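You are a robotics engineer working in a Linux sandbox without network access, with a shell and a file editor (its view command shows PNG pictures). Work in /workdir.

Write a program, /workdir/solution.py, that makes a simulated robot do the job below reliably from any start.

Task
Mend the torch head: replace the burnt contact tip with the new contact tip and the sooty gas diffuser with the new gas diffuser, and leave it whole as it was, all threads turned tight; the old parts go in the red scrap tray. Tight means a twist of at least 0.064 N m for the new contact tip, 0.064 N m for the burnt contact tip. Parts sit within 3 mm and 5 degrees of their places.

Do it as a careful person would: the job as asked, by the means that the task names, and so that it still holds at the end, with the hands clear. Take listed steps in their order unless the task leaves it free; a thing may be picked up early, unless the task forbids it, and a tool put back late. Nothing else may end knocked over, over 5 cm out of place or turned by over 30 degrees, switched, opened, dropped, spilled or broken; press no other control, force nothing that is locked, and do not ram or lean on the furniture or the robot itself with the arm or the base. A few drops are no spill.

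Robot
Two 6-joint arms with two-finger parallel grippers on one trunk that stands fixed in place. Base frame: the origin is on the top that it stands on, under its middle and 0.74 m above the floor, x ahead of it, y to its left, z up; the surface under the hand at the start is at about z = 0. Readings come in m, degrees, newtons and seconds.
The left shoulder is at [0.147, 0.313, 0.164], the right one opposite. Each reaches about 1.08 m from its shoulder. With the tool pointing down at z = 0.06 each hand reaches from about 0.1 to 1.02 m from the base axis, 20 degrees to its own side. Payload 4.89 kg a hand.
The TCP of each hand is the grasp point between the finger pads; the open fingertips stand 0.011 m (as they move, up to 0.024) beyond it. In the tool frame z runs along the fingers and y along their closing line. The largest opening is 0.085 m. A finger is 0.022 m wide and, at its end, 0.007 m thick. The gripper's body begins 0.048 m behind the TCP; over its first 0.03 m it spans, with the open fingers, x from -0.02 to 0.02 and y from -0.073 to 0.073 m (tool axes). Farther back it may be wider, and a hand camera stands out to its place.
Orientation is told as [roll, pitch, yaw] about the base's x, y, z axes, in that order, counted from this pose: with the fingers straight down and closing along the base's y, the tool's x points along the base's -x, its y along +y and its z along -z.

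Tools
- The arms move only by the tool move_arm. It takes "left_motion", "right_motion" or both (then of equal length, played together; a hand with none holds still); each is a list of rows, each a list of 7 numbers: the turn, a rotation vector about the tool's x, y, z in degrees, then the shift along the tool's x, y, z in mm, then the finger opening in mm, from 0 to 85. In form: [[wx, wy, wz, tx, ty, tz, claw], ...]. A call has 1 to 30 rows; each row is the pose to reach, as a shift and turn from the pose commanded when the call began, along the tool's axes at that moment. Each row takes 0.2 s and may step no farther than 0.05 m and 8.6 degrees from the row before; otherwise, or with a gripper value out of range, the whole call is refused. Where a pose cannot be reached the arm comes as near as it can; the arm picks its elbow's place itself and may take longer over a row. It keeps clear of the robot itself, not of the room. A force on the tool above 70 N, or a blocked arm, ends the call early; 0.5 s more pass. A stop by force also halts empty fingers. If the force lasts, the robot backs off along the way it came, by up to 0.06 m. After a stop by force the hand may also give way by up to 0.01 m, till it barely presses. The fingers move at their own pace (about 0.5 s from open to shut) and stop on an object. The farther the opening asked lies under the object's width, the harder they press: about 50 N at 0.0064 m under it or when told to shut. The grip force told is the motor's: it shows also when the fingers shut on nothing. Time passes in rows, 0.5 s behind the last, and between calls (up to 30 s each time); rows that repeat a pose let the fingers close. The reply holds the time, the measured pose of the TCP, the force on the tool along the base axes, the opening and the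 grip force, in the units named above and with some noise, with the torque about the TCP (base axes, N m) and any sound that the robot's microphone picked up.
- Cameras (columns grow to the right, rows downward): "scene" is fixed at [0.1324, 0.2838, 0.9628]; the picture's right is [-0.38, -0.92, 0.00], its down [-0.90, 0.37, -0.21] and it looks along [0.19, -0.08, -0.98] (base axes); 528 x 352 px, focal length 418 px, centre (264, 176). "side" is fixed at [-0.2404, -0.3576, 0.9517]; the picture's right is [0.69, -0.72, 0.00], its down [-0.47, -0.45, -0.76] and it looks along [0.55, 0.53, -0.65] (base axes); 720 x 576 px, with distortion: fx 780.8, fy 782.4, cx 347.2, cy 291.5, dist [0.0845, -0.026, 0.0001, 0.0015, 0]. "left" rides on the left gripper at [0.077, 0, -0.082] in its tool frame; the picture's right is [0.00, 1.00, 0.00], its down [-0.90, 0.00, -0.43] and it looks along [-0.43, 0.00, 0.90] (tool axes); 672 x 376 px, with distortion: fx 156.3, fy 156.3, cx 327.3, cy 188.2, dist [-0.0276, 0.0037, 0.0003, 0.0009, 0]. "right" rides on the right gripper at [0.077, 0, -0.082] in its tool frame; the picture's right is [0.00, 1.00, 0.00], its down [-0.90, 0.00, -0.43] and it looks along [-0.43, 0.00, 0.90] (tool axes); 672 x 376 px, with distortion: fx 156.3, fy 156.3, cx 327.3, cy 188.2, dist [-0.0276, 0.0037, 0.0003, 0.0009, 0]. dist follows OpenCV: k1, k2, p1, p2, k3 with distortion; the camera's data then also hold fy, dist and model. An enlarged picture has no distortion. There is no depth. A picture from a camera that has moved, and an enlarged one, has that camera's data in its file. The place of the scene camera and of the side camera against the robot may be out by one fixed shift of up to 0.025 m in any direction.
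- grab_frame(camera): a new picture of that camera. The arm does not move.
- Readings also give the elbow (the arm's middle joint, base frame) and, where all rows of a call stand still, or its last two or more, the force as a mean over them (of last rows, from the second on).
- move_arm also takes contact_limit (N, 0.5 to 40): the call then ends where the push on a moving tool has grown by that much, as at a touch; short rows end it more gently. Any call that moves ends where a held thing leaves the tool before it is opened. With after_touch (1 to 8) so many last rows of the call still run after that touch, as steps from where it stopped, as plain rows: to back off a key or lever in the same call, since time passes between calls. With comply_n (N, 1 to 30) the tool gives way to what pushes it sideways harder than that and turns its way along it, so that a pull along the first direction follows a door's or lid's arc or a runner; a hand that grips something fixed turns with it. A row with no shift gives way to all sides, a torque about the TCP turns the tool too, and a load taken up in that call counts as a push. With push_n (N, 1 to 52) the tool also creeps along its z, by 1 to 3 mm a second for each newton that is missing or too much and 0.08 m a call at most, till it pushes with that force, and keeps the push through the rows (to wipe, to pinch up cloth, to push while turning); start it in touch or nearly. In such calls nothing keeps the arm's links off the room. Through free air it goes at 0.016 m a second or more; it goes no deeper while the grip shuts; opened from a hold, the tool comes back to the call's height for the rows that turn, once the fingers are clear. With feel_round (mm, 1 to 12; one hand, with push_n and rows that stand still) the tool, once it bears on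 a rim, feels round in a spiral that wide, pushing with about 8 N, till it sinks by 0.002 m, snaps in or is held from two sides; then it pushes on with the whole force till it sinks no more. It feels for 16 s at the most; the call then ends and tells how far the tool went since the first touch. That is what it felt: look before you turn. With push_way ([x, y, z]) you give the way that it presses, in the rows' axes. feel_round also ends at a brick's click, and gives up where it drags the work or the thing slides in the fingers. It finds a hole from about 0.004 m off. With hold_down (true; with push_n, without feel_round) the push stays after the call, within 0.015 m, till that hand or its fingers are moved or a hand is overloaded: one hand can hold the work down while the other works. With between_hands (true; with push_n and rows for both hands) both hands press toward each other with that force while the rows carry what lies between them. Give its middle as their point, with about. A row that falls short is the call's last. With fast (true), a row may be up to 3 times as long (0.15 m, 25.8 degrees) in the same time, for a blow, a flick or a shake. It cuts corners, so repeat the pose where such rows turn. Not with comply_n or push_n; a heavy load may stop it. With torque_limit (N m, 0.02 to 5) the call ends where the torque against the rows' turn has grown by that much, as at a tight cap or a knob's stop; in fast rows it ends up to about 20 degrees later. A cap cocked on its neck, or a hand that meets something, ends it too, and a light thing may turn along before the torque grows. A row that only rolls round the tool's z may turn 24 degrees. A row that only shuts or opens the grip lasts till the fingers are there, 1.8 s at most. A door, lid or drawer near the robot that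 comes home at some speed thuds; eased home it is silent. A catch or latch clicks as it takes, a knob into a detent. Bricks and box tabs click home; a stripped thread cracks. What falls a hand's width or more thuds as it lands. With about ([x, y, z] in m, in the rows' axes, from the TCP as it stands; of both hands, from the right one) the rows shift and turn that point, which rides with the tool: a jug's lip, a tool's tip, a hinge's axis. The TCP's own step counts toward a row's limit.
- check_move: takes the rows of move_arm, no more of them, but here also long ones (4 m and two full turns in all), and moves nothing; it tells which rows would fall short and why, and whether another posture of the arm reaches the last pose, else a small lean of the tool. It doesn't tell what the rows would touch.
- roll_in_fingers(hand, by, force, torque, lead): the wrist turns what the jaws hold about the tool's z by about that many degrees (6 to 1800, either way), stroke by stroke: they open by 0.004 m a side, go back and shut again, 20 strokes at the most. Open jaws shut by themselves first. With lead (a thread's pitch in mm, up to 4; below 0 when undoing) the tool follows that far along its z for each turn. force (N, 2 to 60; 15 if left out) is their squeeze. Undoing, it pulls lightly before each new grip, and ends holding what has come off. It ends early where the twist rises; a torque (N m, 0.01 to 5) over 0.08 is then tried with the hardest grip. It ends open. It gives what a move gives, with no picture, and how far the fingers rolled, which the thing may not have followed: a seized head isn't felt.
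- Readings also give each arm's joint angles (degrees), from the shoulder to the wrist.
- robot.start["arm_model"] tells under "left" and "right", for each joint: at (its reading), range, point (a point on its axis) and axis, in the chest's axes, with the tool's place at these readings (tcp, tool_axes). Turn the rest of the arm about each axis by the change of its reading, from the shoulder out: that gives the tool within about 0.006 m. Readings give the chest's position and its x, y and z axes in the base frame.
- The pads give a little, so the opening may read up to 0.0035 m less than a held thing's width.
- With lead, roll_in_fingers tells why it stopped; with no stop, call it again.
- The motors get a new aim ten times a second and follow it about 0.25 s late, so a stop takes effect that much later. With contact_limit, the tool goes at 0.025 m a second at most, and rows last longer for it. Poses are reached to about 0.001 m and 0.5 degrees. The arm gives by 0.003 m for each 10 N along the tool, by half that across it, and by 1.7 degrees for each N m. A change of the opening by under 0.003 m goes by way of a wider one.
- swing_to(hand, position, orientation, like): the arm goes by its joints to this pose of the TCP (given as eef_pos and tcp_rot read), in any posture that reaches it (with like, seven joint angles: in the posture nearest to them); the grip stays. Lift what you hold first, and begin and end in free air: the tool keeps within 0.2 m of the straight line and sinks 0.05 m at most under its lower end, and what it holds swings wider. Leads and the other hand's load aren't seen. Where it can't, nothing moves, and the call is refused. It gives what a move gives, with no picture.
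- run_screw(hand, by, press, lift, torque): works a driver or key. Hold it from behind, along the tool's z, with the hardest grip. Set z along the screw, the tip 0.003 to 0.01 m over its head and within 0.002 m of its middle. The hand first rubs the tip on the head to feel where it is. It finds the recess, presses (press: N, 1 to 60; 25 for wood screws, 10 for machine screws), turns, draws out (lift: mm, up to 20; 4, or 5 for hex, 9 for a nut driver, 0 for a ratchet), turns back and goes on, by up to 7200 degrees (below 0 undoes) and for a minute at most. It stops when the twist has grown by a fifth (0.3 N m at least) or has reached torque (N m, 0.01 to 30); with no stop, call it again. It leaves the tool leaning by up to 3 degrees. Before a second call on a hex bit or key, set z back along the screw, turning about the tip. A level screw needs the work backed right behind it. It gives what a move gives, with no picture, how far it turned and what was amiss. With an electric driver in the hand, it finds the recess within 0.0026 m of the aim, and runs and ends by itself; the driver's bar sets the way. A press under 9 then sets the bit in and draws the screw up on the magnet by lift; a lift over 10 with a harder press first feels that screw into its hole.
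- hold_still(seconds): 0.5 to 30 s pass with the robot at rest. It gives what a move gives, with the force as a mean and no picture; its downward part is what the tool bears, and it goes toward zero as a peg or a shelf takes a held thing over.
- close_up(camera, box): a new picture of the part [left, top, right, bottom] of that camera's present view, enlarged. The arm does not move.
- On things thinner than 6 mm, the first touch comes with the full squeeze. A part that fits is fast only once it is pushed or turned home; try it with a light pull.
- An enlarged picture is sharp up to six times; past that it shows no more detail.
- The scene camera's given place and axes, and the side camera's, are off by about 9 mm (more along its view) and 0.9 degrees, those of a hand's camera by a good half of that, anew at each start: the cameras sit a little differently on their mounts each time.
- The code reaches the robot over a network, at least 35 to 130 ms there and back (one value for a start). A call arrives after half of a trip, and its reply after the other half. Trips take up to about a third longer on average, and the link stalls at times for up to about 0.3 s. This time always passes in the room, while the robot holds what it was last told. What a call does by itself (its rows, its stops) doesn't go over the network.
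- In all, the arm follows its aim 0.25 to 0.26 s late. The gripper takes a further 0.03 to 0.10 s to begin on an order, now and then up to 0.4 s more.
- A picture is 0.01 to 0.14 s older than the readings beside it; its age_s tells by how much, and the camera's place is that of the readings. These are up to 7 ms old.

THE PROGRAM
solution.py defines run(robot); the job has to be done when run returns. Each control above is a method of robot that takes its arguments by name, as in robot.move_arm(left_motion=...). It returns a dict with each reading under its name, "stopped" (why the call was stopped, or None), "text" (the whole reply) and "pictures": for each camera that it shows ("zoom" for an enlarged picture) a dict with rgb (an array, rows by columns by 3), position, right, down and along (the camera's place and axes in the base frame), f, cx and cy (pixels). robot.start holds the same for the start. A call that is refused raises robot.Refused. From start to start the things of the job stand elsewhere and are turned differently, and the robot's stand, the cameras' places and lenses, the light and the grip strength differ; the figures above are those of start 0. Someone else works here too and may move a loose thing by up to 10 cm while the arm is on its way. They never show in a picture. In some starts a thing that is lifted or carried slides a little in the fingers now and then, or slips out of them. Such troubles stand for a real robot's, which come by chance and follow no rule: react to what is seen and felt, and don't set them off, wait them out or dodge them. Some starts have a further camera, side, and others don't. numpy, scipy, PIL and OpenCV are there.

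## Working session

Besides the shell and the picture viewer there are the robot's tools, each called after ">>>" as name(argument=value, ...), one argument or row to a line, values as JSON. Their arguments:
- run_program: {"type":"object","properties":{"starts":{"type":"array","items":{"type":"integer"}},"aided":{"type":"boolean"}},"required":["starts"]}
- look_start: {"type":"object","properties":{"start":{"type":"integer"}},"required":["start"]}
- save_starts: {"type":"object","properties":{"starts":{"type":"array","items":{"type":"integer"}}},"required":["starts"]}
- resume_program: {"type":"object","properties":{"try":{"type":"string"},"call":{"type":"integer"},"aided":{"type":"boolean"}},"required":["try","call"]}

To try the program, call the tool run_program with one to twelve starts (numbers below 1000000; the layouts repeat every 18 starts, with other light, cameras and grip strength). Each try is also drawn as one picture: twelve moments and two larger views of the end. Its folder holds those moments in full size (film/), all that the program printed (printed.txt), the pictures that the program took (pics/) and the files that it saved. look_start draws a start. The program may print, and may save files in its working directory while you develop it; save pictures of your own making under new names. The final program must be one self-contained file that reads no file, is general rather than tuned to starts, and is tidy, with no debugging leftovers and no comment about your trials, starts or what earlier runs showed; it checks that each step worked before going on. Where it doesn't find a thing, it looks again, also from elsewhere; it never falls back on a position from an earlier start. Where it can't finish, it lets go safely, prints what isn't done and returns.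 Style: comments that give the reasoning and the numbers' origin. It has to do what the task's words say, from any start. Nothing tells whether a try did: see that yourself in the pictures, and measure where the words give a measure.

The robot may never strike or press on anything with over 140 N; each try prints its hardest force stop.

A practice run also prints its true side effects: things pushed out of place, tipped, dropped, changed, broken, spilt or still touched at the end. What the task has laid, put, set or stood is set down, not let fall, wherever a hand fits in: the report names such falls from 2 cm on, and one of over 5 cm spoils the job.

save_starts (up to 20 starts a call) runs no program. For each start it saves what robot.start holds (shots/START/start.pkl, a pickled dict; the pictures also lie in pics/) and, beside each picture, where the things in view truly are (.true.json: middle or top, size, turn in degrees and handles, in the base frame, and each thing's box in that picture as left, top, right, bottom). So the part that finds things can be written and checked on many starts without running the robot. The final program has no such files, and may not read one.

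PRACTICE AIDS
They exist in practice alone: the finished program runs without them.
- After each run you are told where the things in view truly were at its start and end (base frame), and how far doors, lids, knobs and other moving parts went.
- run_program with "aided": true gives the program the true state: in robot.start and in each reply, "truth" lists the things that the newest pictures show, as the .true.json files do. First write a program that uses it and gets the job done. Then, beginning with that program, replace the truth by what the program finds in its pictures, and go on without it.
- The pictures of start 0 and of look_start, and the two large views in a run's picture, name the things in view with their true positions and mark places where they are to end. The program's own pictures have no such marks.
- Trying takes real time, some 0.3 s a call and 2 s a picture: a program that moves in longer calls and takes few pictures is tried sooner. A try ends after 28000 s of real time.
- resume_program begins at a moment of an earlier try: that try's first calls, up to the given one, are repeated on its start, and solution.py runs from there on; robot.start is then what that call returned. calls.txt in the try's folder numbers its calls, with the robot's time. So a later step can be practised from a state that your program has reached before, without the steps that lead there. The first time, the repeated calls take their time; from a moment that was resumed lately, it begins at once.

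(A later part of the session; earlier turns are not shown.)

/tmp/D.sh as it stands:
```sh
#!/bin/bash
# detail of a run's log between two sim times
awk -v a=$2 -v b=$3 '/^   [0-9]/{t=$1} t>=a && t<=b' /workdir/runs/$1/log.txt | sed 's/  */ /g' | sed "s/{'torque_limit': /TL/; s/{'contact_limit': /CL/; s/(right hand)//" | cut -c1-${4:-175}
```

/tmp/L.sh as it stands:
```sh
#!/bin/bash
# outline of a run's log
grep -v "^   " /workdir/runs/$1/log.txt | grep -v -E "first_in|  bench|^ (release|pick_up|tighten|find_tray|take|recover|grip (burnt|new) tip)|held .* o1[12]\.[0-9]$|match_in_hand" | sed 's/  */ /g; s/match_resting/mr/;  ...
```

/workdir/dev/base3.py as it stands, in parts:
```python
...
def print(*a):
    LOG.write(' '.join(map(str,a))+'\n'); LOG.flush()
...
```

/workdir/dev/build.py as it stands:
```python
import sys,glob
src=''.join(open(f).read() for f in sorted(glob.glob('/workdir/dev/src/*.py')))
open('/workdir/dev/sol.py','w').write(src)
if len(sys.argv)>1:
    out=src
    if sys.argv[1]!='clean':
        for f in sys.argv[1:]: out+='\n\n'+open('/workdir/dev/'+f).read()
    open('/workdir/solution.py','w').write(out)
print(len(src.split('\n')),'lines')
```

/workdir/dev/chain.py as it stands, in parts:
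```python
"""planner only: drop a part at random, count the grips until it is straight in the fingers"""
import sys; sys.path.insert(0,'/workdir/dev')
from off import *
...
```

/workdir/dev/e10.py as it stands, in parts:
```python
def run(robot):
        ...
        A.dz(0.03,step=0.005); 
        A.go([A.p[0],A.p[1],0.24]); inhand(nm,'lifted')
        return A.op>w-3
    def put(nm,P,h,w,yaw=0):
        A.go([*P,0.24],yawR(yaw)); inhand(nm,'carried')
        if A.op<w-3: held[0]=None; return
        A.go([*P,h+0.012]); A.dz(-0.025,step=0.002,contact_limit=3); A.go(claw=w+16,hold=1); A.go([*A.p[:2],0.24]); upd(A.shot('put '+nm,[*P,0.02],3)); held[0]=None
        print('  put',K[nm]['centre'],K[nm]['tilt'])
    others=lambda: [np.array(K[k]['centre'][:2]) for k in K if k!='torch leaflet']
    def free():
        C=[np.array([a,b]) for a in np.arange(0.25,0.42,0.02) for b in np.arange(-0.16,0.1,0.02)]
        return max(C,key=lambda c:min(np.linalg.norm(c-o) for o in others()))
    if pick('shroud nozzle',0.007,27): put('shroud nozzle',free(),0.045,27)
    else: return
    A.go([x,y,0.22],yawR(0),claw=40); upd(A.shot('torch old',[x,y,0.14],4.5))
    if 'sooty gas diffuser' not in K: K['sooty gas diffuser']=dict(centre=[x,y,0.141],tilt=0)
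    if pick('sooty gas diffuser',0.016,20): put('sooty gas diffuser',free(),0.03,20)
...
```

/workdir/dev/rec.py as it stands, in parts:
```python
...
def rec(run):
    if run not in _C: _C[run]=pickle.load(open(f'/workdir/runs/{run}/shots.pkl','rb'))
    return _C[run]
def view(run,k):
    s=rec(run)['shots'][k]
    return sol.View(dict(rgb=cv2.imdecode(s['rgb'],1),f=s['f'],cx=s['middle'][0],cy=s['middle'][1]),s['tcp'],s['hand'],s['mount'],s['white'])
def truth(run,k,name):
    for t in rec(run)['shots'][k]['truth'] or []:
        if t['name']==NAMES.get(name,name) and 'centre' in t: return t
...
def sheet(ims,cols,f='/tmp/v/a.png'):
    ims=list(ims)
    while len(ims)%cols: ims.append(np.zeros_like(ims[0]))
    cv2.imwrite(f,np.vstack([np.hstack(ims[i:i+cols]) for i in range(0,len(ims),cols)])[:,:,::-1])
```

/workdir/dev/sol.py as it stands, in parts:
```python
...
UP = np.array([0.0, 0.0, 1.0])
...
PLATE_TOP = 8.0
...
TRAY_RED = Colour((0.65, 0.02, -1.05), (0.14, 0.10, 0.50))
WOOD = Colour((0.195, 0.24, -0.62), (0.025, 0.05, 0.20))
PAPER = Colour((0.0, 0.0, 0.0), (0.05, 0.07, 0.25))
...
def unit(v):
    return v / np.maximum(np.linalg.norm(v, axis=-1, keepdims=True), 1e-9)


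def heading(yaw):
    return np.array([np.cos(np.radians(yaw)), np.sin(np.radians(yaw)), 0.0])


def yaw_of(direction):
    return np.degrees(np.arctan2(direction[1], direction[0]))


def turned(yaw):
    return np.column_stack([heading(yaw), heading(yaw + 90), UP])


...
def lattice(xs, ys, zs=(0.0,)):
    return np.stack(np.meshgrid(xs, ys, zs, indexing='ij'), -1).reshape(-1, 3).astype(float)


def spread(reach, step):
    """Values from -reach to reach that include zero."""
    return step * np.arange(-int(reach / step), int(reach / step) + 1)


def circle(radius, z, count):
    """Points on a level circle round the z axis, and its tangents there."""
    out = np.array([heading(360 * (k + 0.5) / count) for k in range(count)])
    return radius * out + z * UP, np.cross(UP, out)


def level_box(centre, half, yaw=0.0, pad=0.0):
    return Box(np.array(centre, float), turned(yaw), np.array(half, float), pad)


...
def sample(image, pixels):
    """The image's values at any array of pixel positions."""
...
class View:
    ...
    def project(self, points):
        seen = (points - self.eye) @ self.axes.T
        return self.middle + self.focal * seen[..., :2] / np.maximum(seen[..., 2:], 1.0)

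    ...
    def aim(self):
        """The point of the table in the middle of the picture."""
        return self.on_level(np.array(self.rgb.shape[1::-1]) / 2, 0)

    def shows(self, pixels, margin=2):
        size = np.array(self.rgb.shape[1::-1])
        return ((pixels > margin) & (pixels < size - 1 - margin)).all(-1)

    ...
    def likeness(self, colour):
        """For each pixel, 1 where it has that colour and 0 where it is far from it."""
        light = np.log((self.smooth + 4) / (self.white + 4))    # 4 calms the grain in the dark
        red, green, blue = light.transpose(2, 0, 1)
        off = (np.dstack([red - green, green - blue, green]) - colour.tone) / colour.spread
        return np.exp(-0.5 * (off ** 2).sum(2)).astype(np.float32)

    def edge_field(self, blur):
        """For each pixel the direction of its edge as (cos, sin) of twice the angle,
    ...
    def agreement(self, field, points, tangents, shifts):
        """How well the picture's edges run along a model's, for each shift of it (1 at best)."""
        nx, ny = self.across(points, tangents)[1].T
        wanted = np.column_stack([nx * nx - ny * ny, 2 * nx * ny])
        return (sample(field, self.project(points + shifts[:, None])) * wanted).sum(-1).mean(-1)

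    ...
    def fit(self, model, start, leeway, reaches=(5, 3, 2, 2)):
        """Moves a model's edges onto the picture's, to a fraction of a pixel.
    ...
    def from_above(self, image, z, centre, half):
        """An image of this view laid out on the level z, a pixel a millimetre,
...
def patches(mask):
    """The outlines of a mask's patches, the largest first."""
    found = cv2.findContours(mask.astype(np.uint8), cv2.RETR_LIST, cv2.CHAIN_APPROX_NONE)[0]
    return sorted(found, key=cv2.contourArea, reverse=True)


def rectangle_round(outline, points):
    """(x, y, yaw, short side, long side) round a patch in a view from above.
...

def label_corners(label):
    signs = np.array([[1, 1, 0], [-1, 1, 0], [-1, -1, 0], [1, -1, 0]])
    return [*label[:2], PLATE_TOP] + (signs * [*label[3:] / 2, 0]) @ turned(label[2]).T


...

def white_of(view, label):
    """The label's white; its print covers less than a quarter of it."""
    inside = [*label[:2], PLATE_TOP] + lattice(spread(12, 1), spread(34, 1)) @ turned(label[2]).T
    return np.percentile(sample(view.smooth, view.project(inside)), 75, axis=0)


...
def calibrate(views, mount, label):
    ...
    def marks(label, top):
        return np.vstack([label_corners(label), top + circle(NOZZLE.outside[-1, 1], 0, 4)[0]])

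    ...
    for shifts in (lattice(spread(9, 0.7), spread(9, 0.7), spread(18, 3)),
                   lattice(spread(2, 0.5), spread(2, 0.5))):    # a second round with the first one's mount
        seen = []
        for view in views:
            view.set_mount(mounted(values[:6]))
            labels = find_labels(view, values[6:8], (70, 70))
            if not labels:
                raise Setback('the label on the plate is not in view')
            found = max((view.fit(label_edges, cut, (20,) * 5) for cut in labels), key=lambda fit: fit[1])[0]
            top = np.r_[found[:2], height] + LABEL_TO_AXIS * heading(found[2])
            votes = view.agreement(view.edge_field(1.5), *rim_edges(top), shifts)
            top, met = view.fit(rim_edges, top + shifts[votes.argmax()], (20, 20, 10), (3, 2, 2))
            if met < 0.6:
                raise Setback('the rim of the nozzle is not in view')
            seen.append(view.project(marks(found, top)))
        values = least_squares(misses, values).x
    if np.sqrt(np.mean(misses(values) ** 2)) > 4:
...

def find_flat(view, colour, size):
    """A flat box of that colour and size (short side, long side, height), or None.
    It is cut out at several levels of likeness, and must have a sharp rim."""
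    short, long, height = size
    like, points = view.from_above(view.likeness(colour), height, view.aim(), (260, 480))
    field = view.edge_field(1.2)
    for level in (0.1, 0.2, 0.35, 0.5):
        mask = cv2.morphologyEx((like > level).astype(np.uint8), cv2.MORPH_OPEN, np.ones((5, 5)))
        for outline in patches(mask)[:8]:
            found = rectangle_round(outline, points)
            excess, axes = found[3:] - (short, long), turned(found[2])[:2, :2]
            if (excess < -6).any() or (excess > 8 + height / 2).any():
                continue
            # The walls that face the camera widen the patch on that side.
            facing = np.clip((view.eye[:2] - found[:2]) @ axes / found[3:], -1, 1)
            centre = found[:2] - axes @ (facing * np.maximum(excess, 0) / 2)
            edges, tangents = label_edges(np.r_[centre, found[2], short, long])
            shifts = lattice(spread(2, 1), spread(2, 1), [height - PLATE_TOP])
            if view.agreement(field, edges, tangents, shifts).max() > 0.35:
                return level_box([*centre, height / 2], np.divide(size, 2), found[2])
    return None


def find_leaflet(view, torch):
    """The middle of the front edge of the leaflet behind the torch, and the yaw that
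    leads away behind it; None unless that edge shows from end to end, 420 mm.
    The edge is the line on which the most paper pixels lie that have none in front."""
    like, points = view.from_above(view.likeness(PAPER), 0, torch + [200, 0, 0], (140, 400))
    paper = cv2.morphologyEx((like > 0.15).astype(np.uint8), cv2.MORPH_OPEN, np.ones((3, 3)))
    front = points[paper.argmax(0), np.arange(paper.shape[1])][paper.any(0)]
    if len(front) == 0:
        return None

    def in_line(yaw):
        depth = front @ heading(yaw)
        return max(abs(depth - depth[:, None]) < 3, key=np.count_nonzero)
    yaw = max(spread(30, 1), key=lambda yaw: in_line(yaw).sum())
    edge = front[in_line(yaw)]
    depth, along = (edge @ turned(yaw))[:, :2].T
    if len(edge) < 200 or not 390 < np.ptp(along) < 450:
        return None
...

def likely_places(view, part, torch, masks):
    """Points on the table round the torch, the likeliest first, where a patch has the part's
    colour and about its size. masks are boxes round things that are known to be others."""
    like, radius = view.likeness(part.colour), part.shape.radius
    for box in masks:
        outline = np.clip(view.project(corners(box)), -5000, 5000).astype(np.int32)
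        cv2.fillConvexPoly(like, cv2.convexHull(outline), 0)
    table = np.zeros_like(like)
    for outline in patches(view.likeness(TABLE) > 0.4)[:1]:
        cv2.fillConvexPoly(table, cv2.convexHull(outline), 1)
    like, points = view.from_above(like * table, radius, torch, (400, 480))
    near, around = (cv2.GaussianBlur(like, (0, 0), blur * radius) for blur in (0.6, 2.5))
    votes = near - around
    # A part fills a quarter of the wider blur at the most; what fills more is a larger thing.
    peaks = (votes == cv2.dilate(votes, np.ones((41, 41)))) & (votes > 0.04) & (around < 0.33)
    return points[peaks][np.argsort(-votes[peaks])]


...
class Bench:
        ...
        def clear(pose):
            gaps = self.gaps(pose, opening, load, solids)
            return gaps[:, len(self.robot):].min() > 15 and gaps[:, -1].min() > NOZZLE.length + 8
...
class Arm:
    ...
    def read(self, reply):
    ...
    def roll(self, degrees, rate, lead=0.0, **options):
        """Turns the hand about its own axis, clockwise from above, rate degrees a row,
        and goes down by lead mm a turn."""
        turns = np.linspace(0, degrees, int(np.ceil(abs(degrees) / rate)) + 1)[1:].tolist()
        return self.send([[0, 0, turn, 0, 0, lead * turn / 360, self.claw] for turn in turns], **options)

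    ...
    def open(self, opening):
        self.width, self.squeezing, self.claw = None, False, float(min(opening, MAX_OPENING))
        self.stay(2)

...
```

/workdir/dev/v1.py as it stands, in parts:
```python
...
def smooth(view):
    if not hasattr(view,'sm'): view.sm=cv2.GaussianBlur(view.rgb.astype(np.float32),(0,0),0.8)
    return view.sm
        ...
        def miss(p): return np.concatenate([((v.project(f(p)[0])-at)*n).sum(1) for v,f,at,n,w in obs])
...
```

```bash
cd /workdir; /tmp/L.sh 024_start3 | sed -n '/screw the new/,$p' | grep -v "chose .* cost 0.0" | head -80
```

```text
== attempt screw the new tip in new tip t=384
 screw_in new tip t=384
 find new tip t=384
 mr #13 shot26 new tip met 0.90 like 0.71 c [404.6 -71.4 20. ] [-0. 0. 1.] err [-0.4 -0.4 -0. ] tilt 0 (3.0s)
 INJECTED drop of the new tip in row 13 of 20
 SETBACK the part has slipped out of the fingers
 screw_in new tip t=424
 find new tip t=424
 mt #14 shot27 new tip met 0.44 like 0.00 c [384.8 96.1 159.6] [-0. -0. 1.] err [ 7.8 95.1 153.6] tilt 90 (0.3s)
 survey t=430
 mr #15 shot29 new tip met 0.93 like 0.59 c [376.9 1.1 5.9] [-0.77 -0.64 0. ] err [-0.1 0.1 -0.1] tilt 90 (2.7s)
 mr #16 shot30 new tip met 0.93 like 0.73 c [377.3 1.4 6. ] [-0.77 -0.64 -0. ] err [0.3 0.4 0. ] tilt 90 (3.6s)
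 chose [367.6 -6.7 27.5 39.7 -32. ] open 22 cost 5.8 (4.6s)
 SETBACK the fingers shut to 0.0 mm on a part of 12 mm
 screw_in new tip t=471
 find new tip t=471
 mr #17 shot31 new tip met 0.23 like 0.00 c [401.7 27.9 6. ] [-0.99 0.12 -0. ] err [107.7 47.9 0. ] tilt 90 (4.7s)
 survey t=475
 mr #18 shot33 new tip met 0.92 like 0.60 c [293.9 -19.4 5.9] [-0.81 -0.58 0. ] err [-0.1 0.6 -0.1] tilt 90 (3.9s)
 mr #19 shot34 new tip met 0.96 like 0.62 c [294. -19.3 6. ] [-0.81 -0.59 -0. ] err [-0. 0.7 -0. ] tilt 90 (3.2s)
 chose [286.9 -24.4 27.4 35.8 -32. ] open 22 cost 5.3 (3.8s)
 put_down t=521
 chose [377.3 -54.5 31. 150. 58.4] open 22 cost 4.0 (48.4s)
 find new tip t=566
 mr #20 shot35 new tip met 0.90 like 0.69 c [395.9 -64.7 20. ] [-0. 0. 1.] err [-0.1 0.3 -0. ] tilt 0 (3.3s)
 chose [395.9 -64.7 36. -45. 0. ] open 22 cost 0.2 (4.1s)
 mt #22 shot37 new tip met 0.96 like 0.48 c [384.3 95.2 158.8] [-0.01 0. 1. ] err [-0.7 0.2 1.8] tilt 0 (0.2s)
== attempt put the new diffuser on new diffuser t=702
 put_over_tip new diffuser t=702
 find new diffuser t=702
 mr #23 shot38 new diffuser met 0.97 like 0.86 c [203.7 88.2 14.3] [-0. 0. -1.] err [-0.3 0.2 0.3] tilt 0 (0.9s)
 grip new diffuser t=722
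 held [ -0.1 0. -29.8] [ 0. -0. 1.] o19.6
 INJECTED drop of the new diffuser in row 7 of 11
 SETBACK the part has slipped out of the fingers
 put_over_tip new diffuser t=734
 find new diffuser t=734
 mt #24 shot39 new diffuser met 0.52 like 0.17 c [384.3 95.1 141.7] [-0. -0. 1.] err [ 32.3 2.1 119.7] tilt 0 (0.4s)
 survey t=736
 mr #25 shot44 new diffuser met 0.37 like 0.27 c [ 202.4 -373.6 10. ] [-0.96 0.29 0. ] err [-149.6 -466.6 -12. ] tilt 0 (1.9s)
 mr #26 shot45 new diffuser met 0.29 like 0.37 c [514. -33.4 10. ] [ 0.99 -0.11 0. ] err [ 162. -126.4 -12. ] tilt 0 (1.8s)
 mr #27 shot46 new diffuser met 0.30 like 0.32 c [515.9 -73.7 10. ] [1. 0.01 0. ] err [ 163.9 -166.7 -12. ] tilt 0 (2.2s)
 mr #28 shot47 new diffuser met 0.32 like 0.88 c [ 521.3 -108. 10. ] [-0.99 0.17 -0. ] err [ 169.3 -201. -12. ] tilt 0 (1.7s)
 SETBACK not found: new diffuser
 put_over_tip new diffuser t=790
 find new diffuser t=790
 mt #29 shot50 new diffuser met 0.51 like 0.14 c [384.3 95.2 141.9] [-0. -0. 1.] err [ 32.3 2.2 119.9] tilt 0 (0.3s)
 survey t=795
 mr #30 shot54 new diffuser met 0.71 like 0.85 c [502.1 285.3 10. ] [-0.04 1. 0. ] err [150.1 192.3 -12. ] tilt 0 (1.7s)
 mr #31 shot55 new diffuser met 0.68 like 0.86 c [507.8 285.7 10. ] [ 0.08 -1. -0.01] err [155.8 192.7 -12. ] tilt 0 (1.4s)
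 SETBACK the hand finds no room there
 put_over_tip new diffuser t=826
 find new diffuser t=826
 mr #32 shot56 new diffuser met 0.71 like 0.94 c [508.1 276.2 10. ] [ 0.03 -1. -0. ] err [156.1 183.2 -12. ] tilt 0 (1.7s)
 SETBACK the hand finds no room there
 put_over_tip new diffuser t=837
 find new diffuser t=837
 mr #33 shot57 new diffuser met 0.58 like 0.96 c [509.7 276.7 10. ] [ 0.12 -0.99 -0. ] err [157.7 183.7 -12. ] tilt 0 (1.9s)
 SETBACK the hand finds no room there
 put_over_tip new diffuser t=848
 find new diffuser t=848
 mr #34 shot58 new diffuser met 0.46 like 0.78 c [507.1 285.8 10. ] [ 0.1 -0.99 -0. ] err [155.1 192.8 -12. ] tilt 0 (1.7s)
 survey t=850
 mr #35 shot63 new diffuser met 0.36 like 0.38 c [ 222.1 -375.3 10. ] [ 0.98 0.21 -0. ] err [-129.9 -468.3 -12. ] tilt 0 (1.3s)
 SETBACK not found: new diffuser
== attempt let go safely t=894
== attempt put the sooty diffuser in the tray sooty diffuser t=900
 find sooty diffuser t=904
 mr #36 shot67 sooty diffuser met 0.92 like 0.66 c [298.4 250.5 18.3] [-0. -0. -1.] err [-0.6 0.5 0.3] tilt 0 (1.0s)
== attempt put the burnt tip in the tray burnt tip t=908
 find burnt tip t=912
 mr #37 shot69 burnt tip met 0.91 like 0.50 c [307.5 223.8 10.1] [-0.87 0.5 -0. ] err [-0.5 -0.2 0.1] tilt 90 (3.9s)
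== attempt move the hand clear t=916
```

```bash
cd /workdir; /tmp/D.sh 024_start2 215 400 200 | grep -B1 "SETBACK" | grep mv; cat > /tmp/r6.py <<'E'
import sys; sys.path.insert(0,'/workdir/dev')
from rec import *
ims=[]
for a in sys.argv[2:]:
    r,k=a.split(':'); v=view(r,int(k)); im=np.clip(v.rgb*1.2,0,255).astype(np.uint8); im=cv2.resize(im,(560,315),interpolation=cv2.INTER_AREA)
    cv2.putText(im,a,(2,12),0,0.45,(0,255,0),1); ims.append(im)
sheet(ims,int(sys.argv[1]))
E
rm -f /tmp/v/a.png; python3 /tmp/r6.py 2 024_start2:16 024_start2:18 024_start2:37 024_start2:31 024_start3:40 024_start3:54 024_start3:39 024_start4:13;  grep "bench torch" runs/024_start2/log.txt | head -4 | cut -c1-200;  grep "bench torch" runs/024_start3/log.txt | tail -3 | cut -c1-200
```

```text
 221.4 mv11 [ 0.1 0. -0. -0.1 -0. 25.6 38. ] CL4.0} -> [478.1 189.2 32.5] [0.1 0.2 9.2] F [ 0. -0.1 -0.6] T-0.02 o38.5 g0 stopped in row 10 : the force on the tool change 
 256.4 mv10 [-0.1 -0. 0. -0.1 0. 24.1 38. ] CL4.0} -> [478. 188.5 31.6] [-0.2 0.2 9. ] F [ 0.1 -0.2 0.1] T0.01 o38.5 g0 stopped in row 10 : the force on the tool change 
 286.8 mv11 [-0. 0. -0. 6.5 -0. 24.5 43.9] CL4.0} -> [469.5 197.7 37.1] [ 0. -14.9 -36.2] F [ 0.3 -0.4 -0.2] T0.03 o44.5 g0 stopped in row 9 : the force on the tool changed 
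 316.6 mv13 [ 0.2 -0. -0. 0.1 -0.2 63.4 41.3] CL4.0} -> [474.6 196.3 52. ] [ -0.2 0.3 -51.8] F [-0.2 -0.4 0.9] T0.04 o41.3 g0 stopped in row 13 : the force on the tool change 
 353.1 mv11 [ 0.1 0. -0. -6.6 -0. 24.7 41.3] CL4.0} -> [471.1 200. 45.4] [ -0.3 14.7 128. ] F [-1. 0.1 -0.1] T-0.01 o41.3 g0 stopped in row 5 : the force on the tool changed 
  bench torch [385.  95.   0.] tray None block None leaflet None bare 0
  bench torch [385.  95.   0.] tray (array([379.5, 247.8,  11. ]), 20) block [346.1  -6.4   7. ] leaflet [604.3   0.7 120.8] bare 152
  bench torch [385.  95.   0.] tray (array([379.4, 247.9,  11. ]), 20) block [346.4  -4.7   7. ] leaflet [604.5   1.6 120.8] bare 157
  bench torch [385.  95.   0.] tray (array([378.6, 247.3,  11. ]), 21) block [346.4  -4.7   7. ] leaflet [604.5   1.6 120.8] bare 157
  bench torch [385.3  95.1   0. ] tray (array([297.7, 250.7,  11. ]), -9) block [243.8 -65.1   7. ] leaflet [599.5  86.4 120.8] bare 180
  bench torch [385.3  95.1   0. ] tray (array([300.3, 250. ,  11. ]), -9) block [242.4 -61.9   7. ] leaflet [600.1  89.9 120.8] bare 180
  bench torch [385.3  95.1   0. ] tray (array([298.8, 250. ,  11. ]), -9) block [242.4 -61.9   7. ] leaflet [600.1  89.9 120.8] bare 180
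```

View /tmp/v/a.png

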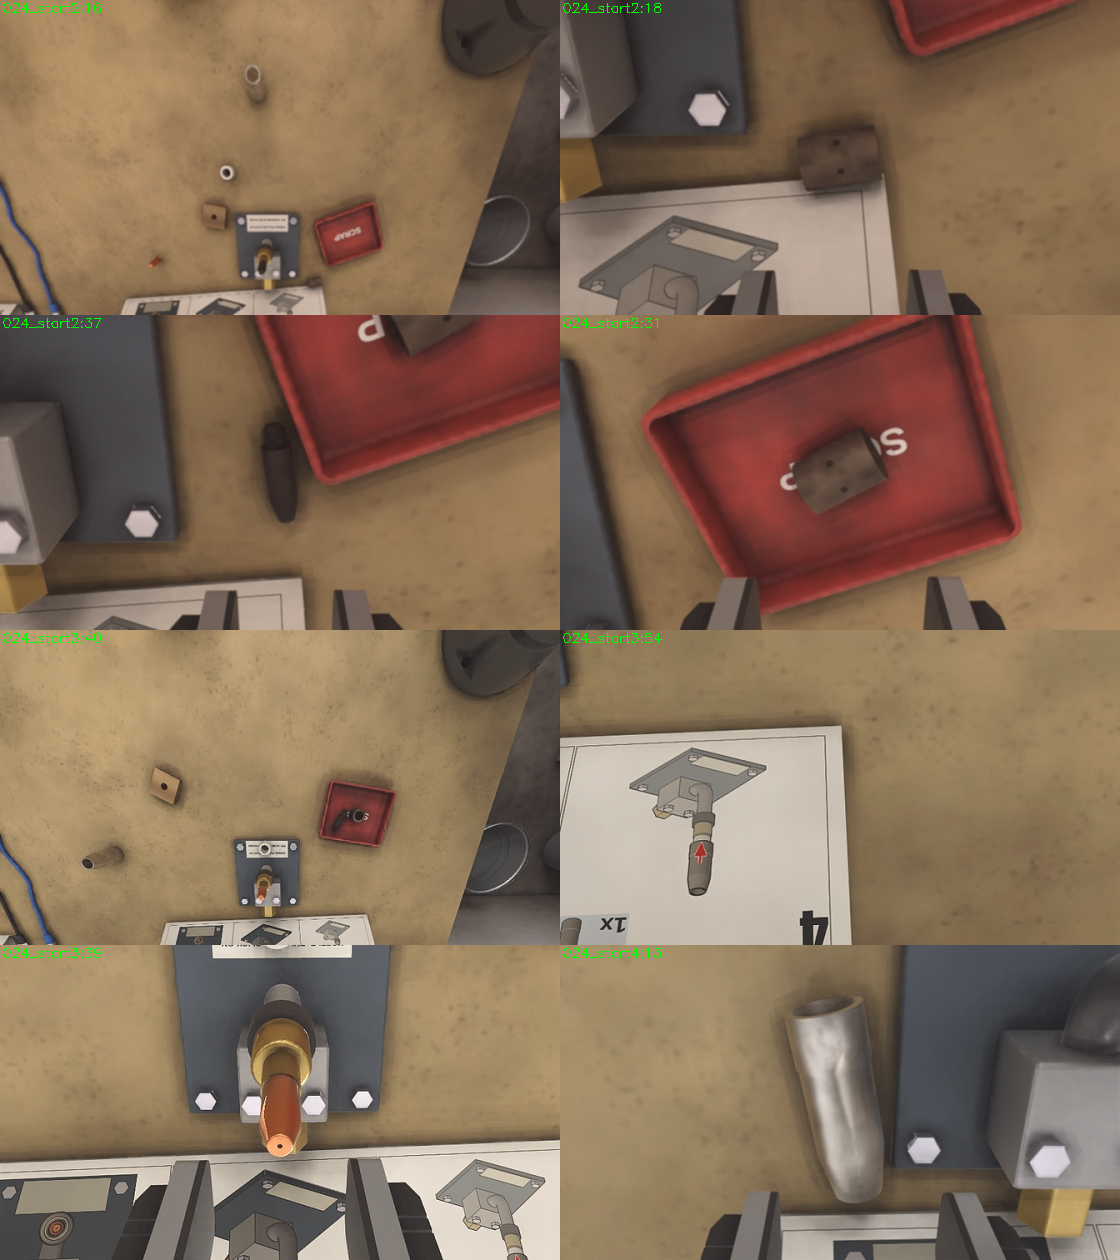

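```bash
cd /workdir; cat > /tmp/r7.py <<'E'
import sys; sys.path.insert(0,'/workdir/dev')
from rec import *
r='024_start2'
print(truth(r,16,'torch leaflet'))
for r,ks in (('024_start2',(5,16,18,37)),('024_start3',(5,40,39,54,55)),('024_start4',(5,13))):
  S=rec(r); f=find_leaflet(view(r,5),S['torch']); print(r,f)
  for k in ks:
    v=view(r,k)
    for z in (0,3):
        def model(val):
            s=np.arange(-200,201,2.0)[:,None]; A=turned(val[1])
            P=f[0]+val[0]*A[:,0]+s*A[:,1]+z*UP
            return P[keep],np.tile(A[:,1],(keep.sum(),1))
        keep=np.ones(201,bool); keep=v.shows(v.project(model([0,f[1]])[0]),8)
        if keep.sum()<10: continue
        sh=lattice(spread(9,0.5),[0]); votes=[]
        # outermost strong edge
        fld=v.edge_field(1.0); P,T=model([0,f[1]]); L=v.likeness(PAPER)
        best=max(((sample(v.smooth.mean(2),v.project(model([d+1.2,f[1]+a])[0]))-sample(v.smooth.mean(2),v.project(model([d-1.2,f[1]+a])[0]))).mean(),d,a) for d in spread(9,0.5) for a in spread(1.5,0.25))
        val,met=v.fit(model,[best[1],f[1]+best[2]],(5,1))
        P=model(val)[0]; print('  ',k,'eye',v.eye.round(),'z',z,'n',keep.sum(),'val',val,'met %.2f'%met,'mid',P.mean(0).round(1))
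E
OMP_NUM_THREADS=1 python3 /tmp/r7.py
```

```text
{'name': 'torch leaflet', 'centre': [0.599, 0.004, 0.133], 'size': [0.42, 0.193, 0.265], 'yaw': -85.0, 'tilt': 0, 'foot_top_z': [0.0, 0.265]}
024_start2 (array([507.08,  -7.82,   0.  ]), np.int64(5))
   5 eye [258. 118. 472.] z 0 n 201 val [-1.4   4.49] met 0.98 mid [505.7  -7.9   0. ]
   5 eye [258. 118. 472.] z 3 n 201 val [-2.91  4.49] met 0.98 mid [504.2  -8.    3. ]
   16 eye [258. 121. 473.] z 0 n 201 val [-1.17  4.55] met 0.95 mid [505.9  -7.9   0. ]
   16 eye [258. 121. 473.] z 3 n 201 val [-2.67  4.56] met 0.95 mid [504.4  -8.    3. ]
   18 eye [398. 189. 182.] z 0 n 57 val [-0.45  4.56] met 0.82 mid [495.2 135.7   0. ]
   18 eye [398. 189. 182.] z 3 n 56 val [-1.97  4.56] met 0.82 mid [493.6 136.6   3. ]
   37 eye [359. 198. 188.] z 0 n 59 val [1.45 4.24] met 0.86 mid [498.  133.9   0. ]
   37 eye [359. 198. 188.] z 3 n 58 val [-0.66  4.25] met 0.86 mid [495.8 134.7   3. ]
024_start3 (array([503.49,  87.51,   0.  ]), np.int64(2))
   5 eye [265. 123. 472.] z 0 n 201 val [-0.75  1.76] met 0.99 mid [502.7  87.5   0. ]
   5 eye [265. 123. 472.] z 3 n 201 val [-2.25  1.76] met 0.99 mid [501.2  87.4   3. ]
   40 eye [268. 122. 471.] z 0 n 201 val [-0.89  1.78] met 0.99 mid [502.6  87.5   0. ]
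   40 eye [268. 122. 471.] z 3 n 201 val [-2.38  1.78] met 0.99 mid [501.1  87.4   3. ]
   39 eye [310.  98. 293.] z 0 n 184 val [0.23 1.8 ] met 0.95 mid [503.6  90.5   0. ]
   39 eye [310.  98. 293.] z 3 n 183 val [-1.74  1.8 ] met 0.95 mid [501.6  91.4   3. ]
   54 eye [367. 292. 412.] z 0 n 70 val [-2.64  1.78] met 1.00 mid [496.8 218.4   0. ]
   54 eye [367. 292. 412.] z 3 n 70 val [-3.56  1.79] met 1.00 mid [495.8 218.3   3. ]
   55 eye [427. 288. 184.] z 0 n 54 val [-1.96  1.78] met 1.00 mid [497.  234.4   0. ]
   55 eye [427. 288. 184.] z 3 n 53 val [-3.08  1.78] met 1.00 mid [495.8 235.3   3. ]
024_start4 (array([442.4 , 191.96,   0.  ]), np.int64(1))
   5 eye [265. 112. 478.] z 0 n 201 val [-0.69  1.62] met 0.99 mid [441.7 191.9   0. ]
   5 eye [265. 112. 478.] z 3 n 201 val [-1.8   1.62] met 0.99 mid [440.6 191.9   3. ]
   13 eye [309.  10. 192.] z 0 n 73 val [0.84 1.58] met 0.66 mid [446.8  64.    0. ]
   13 eye [309.  10. 192.] z 3 n 72 val [-1.35  1.59] met 0.68 mid [444.6  63.    3. ]
```

```bash
cd /workdir; cat > /tmp/r8.py <<'E'
import sys; sys.path.insert(0,'/workdir/dev')
from rec import *
import glob,os
cv2.setNumThreads(1)
runs=sorted(os.path.basename(os.path.dirname(f)) for f in glob.glob('/workdir/runs/02[024]*/shots.pkl'))
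E={'tray':[],'block':[],'leaf':[]}; miss={'tray':0,'block':0,'leaf':0}
for r in runs:
    S=rec(r); ks=[k for k,s in enumerate(S['shots']) if s['args'][1]==2 and s['white'] is not None][:int(sys.argv[1])]
    for k in ks:
        v=view(r,k)
        for key,col,size,name in (('tray',TRAY_RED,(90,110,22),'red scrap tray'),('block',WOOD,(40,40,14),'wooden tip block')):
            t=truth(r,k,name); b=find_flat(v,col,size)
            if not t: continue
            c=1000*np.array(t['centre'])
            if b is None:
                if v.shows(v.project(c),40) and k==ks[0]: miss[key]+=1; print('miss',r,k,key)
                continue
            e=(b.centre-c)[:2]; dy=(yaw_of(b.axes[:,0])-t['yaw']+45)%90-45
            E[key].append([*e,np.hypot(*e),dy])
            if np.hypot(*e)>3.5 or abs(dy)>5: print(r,k,key,e,round(dy),t['size'] if not len(E[key])>1 else '')
        t=truth(r,k,'torch leaflet'); f=find_leaflet(v,S['torch'])
        if t and f:
            A=turned(t['yaw']+90); d=(f[0]-1000*np.array(t['centre']))@A; E['leaf'].append([d[0]+96.5,d[1],0,f[1]-t['yaw']-90])
        elif k==ks[0] and not f: print('miss leaflet',r)
for k,a in E.items():
    a=np.array(a); print(k,len(a),'mean',a.mean(0),'max',abs(a).max(0),'rms',np.sqrt((a**2).mean(0)))
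E
OMP_NUM_THREADS=1 python3 /tmp/r8.py 6 | tail -50
```

```text
020_start13 10 block [ 1.79 -3.08] 0 [0.04, 0.04, 0.014]
020_start9 5 block [ 1.63 -3.6 ] -1 
020_start9 13 block [ 0.89 -6.13] 4 
022_start1 5 block [-7.73 -1.83] 3 
022_start1 24 block [-5.38 -2.17] 2 
022_start11 5 block [266.95  62.05] -29 
022_start11 28 block [-0.6  -6.98] 0 
022_start12 5 block [-2.28 -3.38] 0 
022_start12 11 tray [3.28 1.69] -1 
022_start12 28 block [-8.01 -2.99] -2 
022_start14 22 block [ 5.68 -2.66] -5 
022_start15 5 block [-2.65 -7.37] -5 
022_start17 5 block [ 3.62 -6.04] -3 
022_start17 25 block [ 1.87 -5.48] -2 
022_start8 5 block [-5.46 -2.3 ] 2 
024_start2 5 block [ 2.12 -4.42] 1 
024_start2 10 block [ 2.38 -2.67] -2 
024_start2 16 block [ 2.74 -5.7 ] -1 
024_start5 5 block [-3.87 -3.33] 0 
024_start5 14 block [-3.98 -3.38] 0 
tray 79 mean [ 1.03  0.2   1.3  -0.08] max [3.28 2.21 3.69 1.26] rms [1.27 0.79 1.5  0.46]
block 22 mean [11.47 -0.8  17.57 -1.72] max [266.95  62.05 274.07  29.  ] rms [57.04 13.84 58.69  6.65]
leaf 29 mean [ 3.38 -0.79  0.   -0.24] max [ 4.46 16.75  0.    1.  ] rms [3.43 3.54 0.   0.62]
```

```bash
cd /workdir; cat > /tmp/sub.py <<'E'
V='/workdir/dev/src/b_vision.py'; B='/workdir/dev/src/c_bench.py'; J='/workdir/dev/src/e_job.py'; H='/workdir/dev/src/a_head.py'; A='/workdir/dev/src/d_arm.py'
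def sub(f,a,b):
    s=open(f).read(); assert s.count(a)==1,(f,a,s.count(a)); open(f,'w').write(s.replace(a,b))
def between(f,a,b,new):
    s=open(f).read(); assert s.count(a)==1,(a,s.count(a)); i=s.index(a); j=s.index(b,i+1) if b else len(s); open(f,'w').write(s[:i]+new+s[j:])
E
python3 - <<'E'
import sys; sys.path.insert(0,'/tmp')
from sub import *
between(V,'def label_corners','def white_of','''def rectangle_corners(rectangle, z=PLATE_TOP):
    signs = np.array([[1, 1, 0], [-1, 1, 0], [-1, -1, 0], [1, -1, 0]])
    return [*rectangle[:2], z] + (signs * [*rectangle[3:] / 2, 0]) @ turned(rectangle[2]).T


def rectangle_edges(rectangle, z=PLATE_TOP):
    ends = rectangle_corners(rectangle, z)
    sides = np.roll(ends, -1, 0) - ends
    points = ends + np.linspace(0.08, 0.92, 25)[:, None, None] * sides
    return points.reshape(-1, 3), np.tile(unit(sides), (25, 1))


''')
sub(V,'np.vstack([label_corners(label), top','np.vstack([rectangle_corners(label), top')
sub(V,'view.fit(label_edges, cut,','view.fit(rectangle_edges, cut,')
between(V,'def find_flat','def likely_places','''def find_flat(view, colour, size):
    """A flat box of that colour and size (short side, long side, height), or None.
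    Its patch is cut out at several levels of likeness. The walls that face the
    camera widen the patch, so the box's place is taken from its sharp upper rim."""
    def rim(values):
        return rectangle_edges(np.r_[values, size[:2]], size[2])

    def placed(patch, turn):
        votes = view.agreement(field, *rim(patch[:3] + [0, 0, turn]), shifts)
        return votes.max(), patch[:3] + [*shifts[votes.argmax(), :2], turn]

    like, points = view.from_above(view.likeness(colour), size[2], view.aim(), (260, 480))
    field, shifts = view.edge_field(1.0), lattice(spread(10, 1), spread(10, 1))
    for level in (0.1, 0.2, 0.35, 0.5):
        mask = cv2.morphologyEx((like > level).astype(np.uint8), cv2.MORPH_OPEN, np.ones((5, 5)))
        for outline in patches(mask)[:8]:
            patch = rectangle_round(outline, points)
            excess = patch[3:] - size[:2]
            if (excess > -6).all() and (excess < 8 + size[2] / 2).all():
                rough = max((placed(patch, turn) for turn in spread(8, 2)), key=lambda trial: trial[0])[1]
                values, met = view.fit(rim, rough, (3, 3, 3), (2, 2))
                DEBUG.append((size[0], values, met))
                if met > 0.6:
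                    return level_box([*values[:2], size[2] / 2], np.divide(size, 2), values[2])
    return None


def find_leaflet(view, torch):
    """The middle of the lower edge of the leaflet behind the torch, and the yaw that
    leads away behind it; None unless that edge shows from end to end, 420 mm.
    It is the line on which the most paper pixels lie that have none in front."""
    def in_line(yaw):
        depth = front @ heading(yaw)
        return max(abs(depth - depth[:, None]) < 3, key=np.count_nonzero)

    def edge(values):
        side = heading(values[2] + 90)
        return [*values[:2], height] + spread(200, 4)[:, None] * side, np.tile(side, (101, 1))

    height = 4.0    # the board's thickness lifts the sheet off the table
    like, points = view.from_above(view.likeness(PAPER), height, torch + [200, 0, 0], (140, 400))
    paper = cv2.morphologyEx((like > 0.15).astype(np.uint8), cv2.MORPH_OPEN, np.ones((3, 3)))
    front = points[paper.argmax(0), np.arange(paper.shape[1])][paper.any(0)]
    if len(front) == 0:
        return None
    yaw = max(spread(30, 1), key=lambda yaw: in_line(yaw).sum())
    depth, along = (front[in_line(yaw)] @ turned(yaw))[:, :2].T
    if len(along) < 200 or not 390 < np.ptp(along) < 450:
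        return None
    middle = turned(yaw) @ [depth.mean(), (along.min() + along.max()) / 2, 0]
    values = view.fit(edge, [*middle[:2], yaw], (3, 3, 1), (3, 2, 2))[0]
    return np.r_[values[:2], height], values[2]


DEBUG = []
''')
E
python3 dev/build.py; cat >> /tmp/r8.py <<'E'
import sol
for s in (90,40):
    print(s,np.sort([d[2] for d in sol.DEBUG if d[0]==s]).round(2))
E
OMP_NUM_THREADS=1 python3 /tmp/r8.py 6 | tail -50
```

```text
1558 lines
020_start13 10 tray [-1.65 -4.56] 0 [0.11, 0.09, 0.022]
022_start1 5 tray [-4.42 -2.08] -1 
022_start1 24 tray [-4.24 -3.05] -1 
miss 022_start12 5 tray
022_start14 5 tray [-1.39 -3.43] -1 
022_start6 5 tray [-1.11 -3.71] 0 
024_start2 5 tray [-3.35 -1.96] 0 
024_start2 10 tray [-3.21 -1.92] 0 
024_start2 16 tray [-3.42 -2.2 ] 0 
024_start4 11 tray [-0.75 -3.57] 0 
024_start5 5 tray [-2.32 -3.93] 0 
024_start5 14 tray [-2.51 -3.77] 0 
tray 77 mean [-0.61 -0.75  1.25 -0.14] max [4.42 4.56 5.22 0.7 ] rms [1.21 1.5  1.92 0.28]
block 22 mean [-0.15 -0.01  0.74 -0.24] max [1.34 1.29 1.81 1.28] rms [0.57 0.62 0.84 0.58]
leaf 29 mean [ 0.72 -0.17  0.   -0.2 ] max [ 1.56 15.57  0.    0.68] rms [0.85 3.36 0.   0.42]
90 [0.49 0.49 0.49 0.49 0.49 0.49 0.51 0.56 0.56 0.56 0.61 0.61 0.68 0.71 0.73 0.74 0.74 0.74 0.74 0.74 0.74 0.74 0.74 0.74 0.75 0.76 0.77 0.78 0.79 0.91 0.92 0.95 0.97
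 0.99 0.99 0.99 0.99 0.99 0.99 0.99 0.99 0.99 0.99 0.99 0.99 0.99 0.99 0.99 0.99 0.99 0.99 0.99 0.99 0.99 0.99 0.99 0.99 0.99 0.99 0.99 0.99 0.99 0.99 0.99 0.99 0.99
 0.99 0.99 0.99 0.99 0.99 0.99 0.99 0.99 0.99 0.99 0.99 0.99 0.99 0.99 0.99 0.99 0.99 0.99 0.99 0.99 0.99 0.99]
40 [0.22 0.44 0.77 0.78 0.79 0.79 0.8  0.82 0.86 0.87 0.9  0.9  0.9  0.91 0.92 0.92 0.92 0.94 0.94 0.94 0.94 0.95 0.96 0.96 0.96 0.97 0.97]
```

```bash
cd /workdir; python3 - <<'E'
import sys; sys.path.insert(0,'/tmp')
from sub import *
sub(V,'''    Its patch is cut out at several levels of likeness. The walls that face the
    camera widen the patch, so the box's place is taken from its sharp upper rim."""
    def rim(values):
        return rectangle_edges(np.r_[values, size[:2]], size[2])

    def placed(patch, turn):
        votes = view.agreement(field, *rim(patch[:3] + [0, 0, turn]), shifts)
        return votes.max(), patch[:3] + [*shifts[votes.argmax(), :2], turn]
''','''    Its patch is cut out at several levels of likeness, and then its edges are fitted:
    the upper rim, and the feet of the walls that face the camera."""
    def fitted(patch):
        def edges(values):
            (points, tangents), rise = rectangle_edges(np.r_[values, size[:2]], 0), size[2] * UP
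            return np.vstack([points + rise, points[facing]]), np.vstack([tangents, tangents[facing]])

        def rough(turn):
            votes = view.agreement(field, *edges(patch[:3] + [0, 0, turn]), shifts)
            return votes.max(), patch[:3] + [*shifts[votes.argmax(), :2], turn]
        feet, along = rectangle_edges(patch, 0)
        facing = (np.cross(along, UP) * unit(view.eye - feet)).sum(1) > 0.1
        return view.fit(edges, max(map(rough, spread(8, 2)), key=lambda trial: trial[0])[1], (3, 3, 3), (2, 2))
''')
sub(V,'''                rough = max((placed(patch, turn) for turn in spread(8, 2)), key=lambda trial: trial[0])[1]
                values, met = view.fit(rim, rough, (3, 3, 3), (2, 2))
''','''                values, met = fitted(patch)
''')
E
python3 dev/build.py; OMP_NUM_THREADS=1 python3 /tmp/r8.py 8 | tail -50
```

```text
1562 lines
miss 022_start1 5 tray
miss 022_start14 5 tray
022_start15 5 tray [-2.35 -3.94] 0 
miss 022_start6 5 tray
miss 024_start2 5 block
miss 024_start4 5 tray
tray 93 mean [-0.03 -0.05  0.7  -0.11] max [2.35 3.94 4.59 0.56] rms [0.61 0.74 0.96 0.25]
block 23 mean [-0.26  0.03  0.77 -0.31] max [1.3  1.3  1.84 1.61] rms [0.62 0.62 0.88 0.72]
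leaf 35 mean [ 0.76  0.13  0.   -0.21] max [ 1.77 15.57  0.    0.68] rms [0.88 3.29 0.   0.41]
90 [0.48 0.49 0.49 0.49 0.49 0.5  0.5  0.5  0.5  0.5  0.5  0.5  0.5  0.51 0.51 0.51 0.51 0.51 0.53 0.54 0.55 0.57 0.58 0.58 0.58 0.58 0.59 0.59 0.59 0.59 0.59 0.59 0.59
 0.59 0.59 0.59 0.59 0.59 0.59 0.59 0.59 0.6  0.6  0.6  0.66 0.67 0.69 0.73 0.78 0.79 0.79 0.79 0.79 0.79 0.8  0.8  0.8  0.81 0.82 0.85 0.88 0.99 0.99 0.99 0.99 0.99
 0.99 0.99 0.99 0.99 0.99 0.99 0.99 0.99 0.99 0.99 0.99 0.99 0.99 0.99 0.99 0.99 0.99 0.99 0.99 0.99 0.99 0.99 0.99 0.99 0.99 0.99 0.99 0.99 0.99 0.99 0.99 0.99 0.99
 0.99 0.99 0.99 0.99 0.99 0.99 0.99 0.99 0.99 0.99 0.99 0.99 0.99 0.99 0.99 0.99 0.99 0.99 0.99 0.99 0.99 0.99 0.99 0.99 0.99 0.99 0.99 0.99 0.99 0.99 0.99 0.99 0.99
 0.99 0.99 0.99]
40 [0.2  0.24 0.35 0.53 0.53 0.54 0.54 0.55 0.55 0.56 0.64 0.65 0.67 0.69 0.75 0.76 0.77 0.79 0.79 0.8  0.8  0.8  0.82 0.83 0.83 0.84 0.84 0.85 0.85 0.85 0.86 0.88 0.88
 0.9  0.9  0.96]
```

```bash
cd /workdir; cat > /tmp/r9.py <<'E'
import sys; sys.path.insert(0,'/workdir/dev')
from rec import *
import sol
ims=[]
for r,k in (('022_start1',5),('022_start14',5),('022_start6',5),('024_start4',5),('022_start15',5),('024_start2',5)):
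    v=view(r,k); sol.DEBUG.clear(); blk=r=='024_start2'; size=(40,40,14) if blk else (90,110,22)
    find_flat(v,WOOD if blk else TRAY_RED,size); t=truth(r,k,'wooden tip block' if blk else 'red scrap tray'); c=1000*np.array(t['centre'])
    print(r,c,t['yaw'],[(d[1],round(d[2],2)) for d in sol.DEBUG][:2])
    uv=v.project(c); h=55; sc=400/(2*h); M=np.array([[sc,0,-(uv[0]-h)*sc],[0,sc,-(uv[1]-h)*sc]],float)
    im=np.clip(cv2.warpAffine(v.rgb,M,(400,400),flags=cv2.INTER_CUBIC)*1.35,0,255).astype(np.uint8)
    for val,col in ((np.r_[c[:2],t['yaw']+90],(0,255,0)),(sol.DEBUG[0][1],(0,128,255))):
        P=rectangle_edges(np.r_[val,size[:2]],size[2])[0]
        for p in v.project(P)@M[:,:2].T+M[:,2]: cv2.circle(im,(int(p[0]*16),int(p[1]*16)),16,col,-1,cv2.LINE_AA,4)
    ims.append(im)
sheet(ims,3)
E
rm -f /tmp/v/a.png; OMP_NUM_THREADS=1 python3 /tmp/r9.py
```

```text
022_start1 [420. 296.  11.] -92.0 [(array([418.97, 295.18,  -1.94]), np.float32(0.5)), (array([419.06, 295.17,  -2.05]), np.float32(0.5))]
022_start14 [374. 314.  11.] -94.0 [(array([374.33, 312.74,  -4.4 ]), np.float32(0.49)), (array([374.32, 312.79,  -4.45]), np.float32(0.49))]
022_start6 [352. 303.  11.] -96.0 [(array([351.28, 302.62,  -6.37]), np.float32(0.59)), (array([351.31, 302.55,  -6.21]), np.float32(0.59))]
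024_start4 [322. 290.  11.] -91.0 [(array([322.07, 289.3 ,  -1.2 ]), np.float32(0.59)), (array([322.05, 289.38,  -1.29]), np.float32(0.59))]
022_start15 [417. 304.  11.] -109.0 [(array([414.65, 300.06, -19.19]), np.float32(0.69))]
024_start2 [344.  -2.   7.] -100.0 [(array([343.87,  -2.38,  80.41]), np.float32(0.56)), (array([343.84,  -2.21,  80.  ]), np.float32(0.54))]
```

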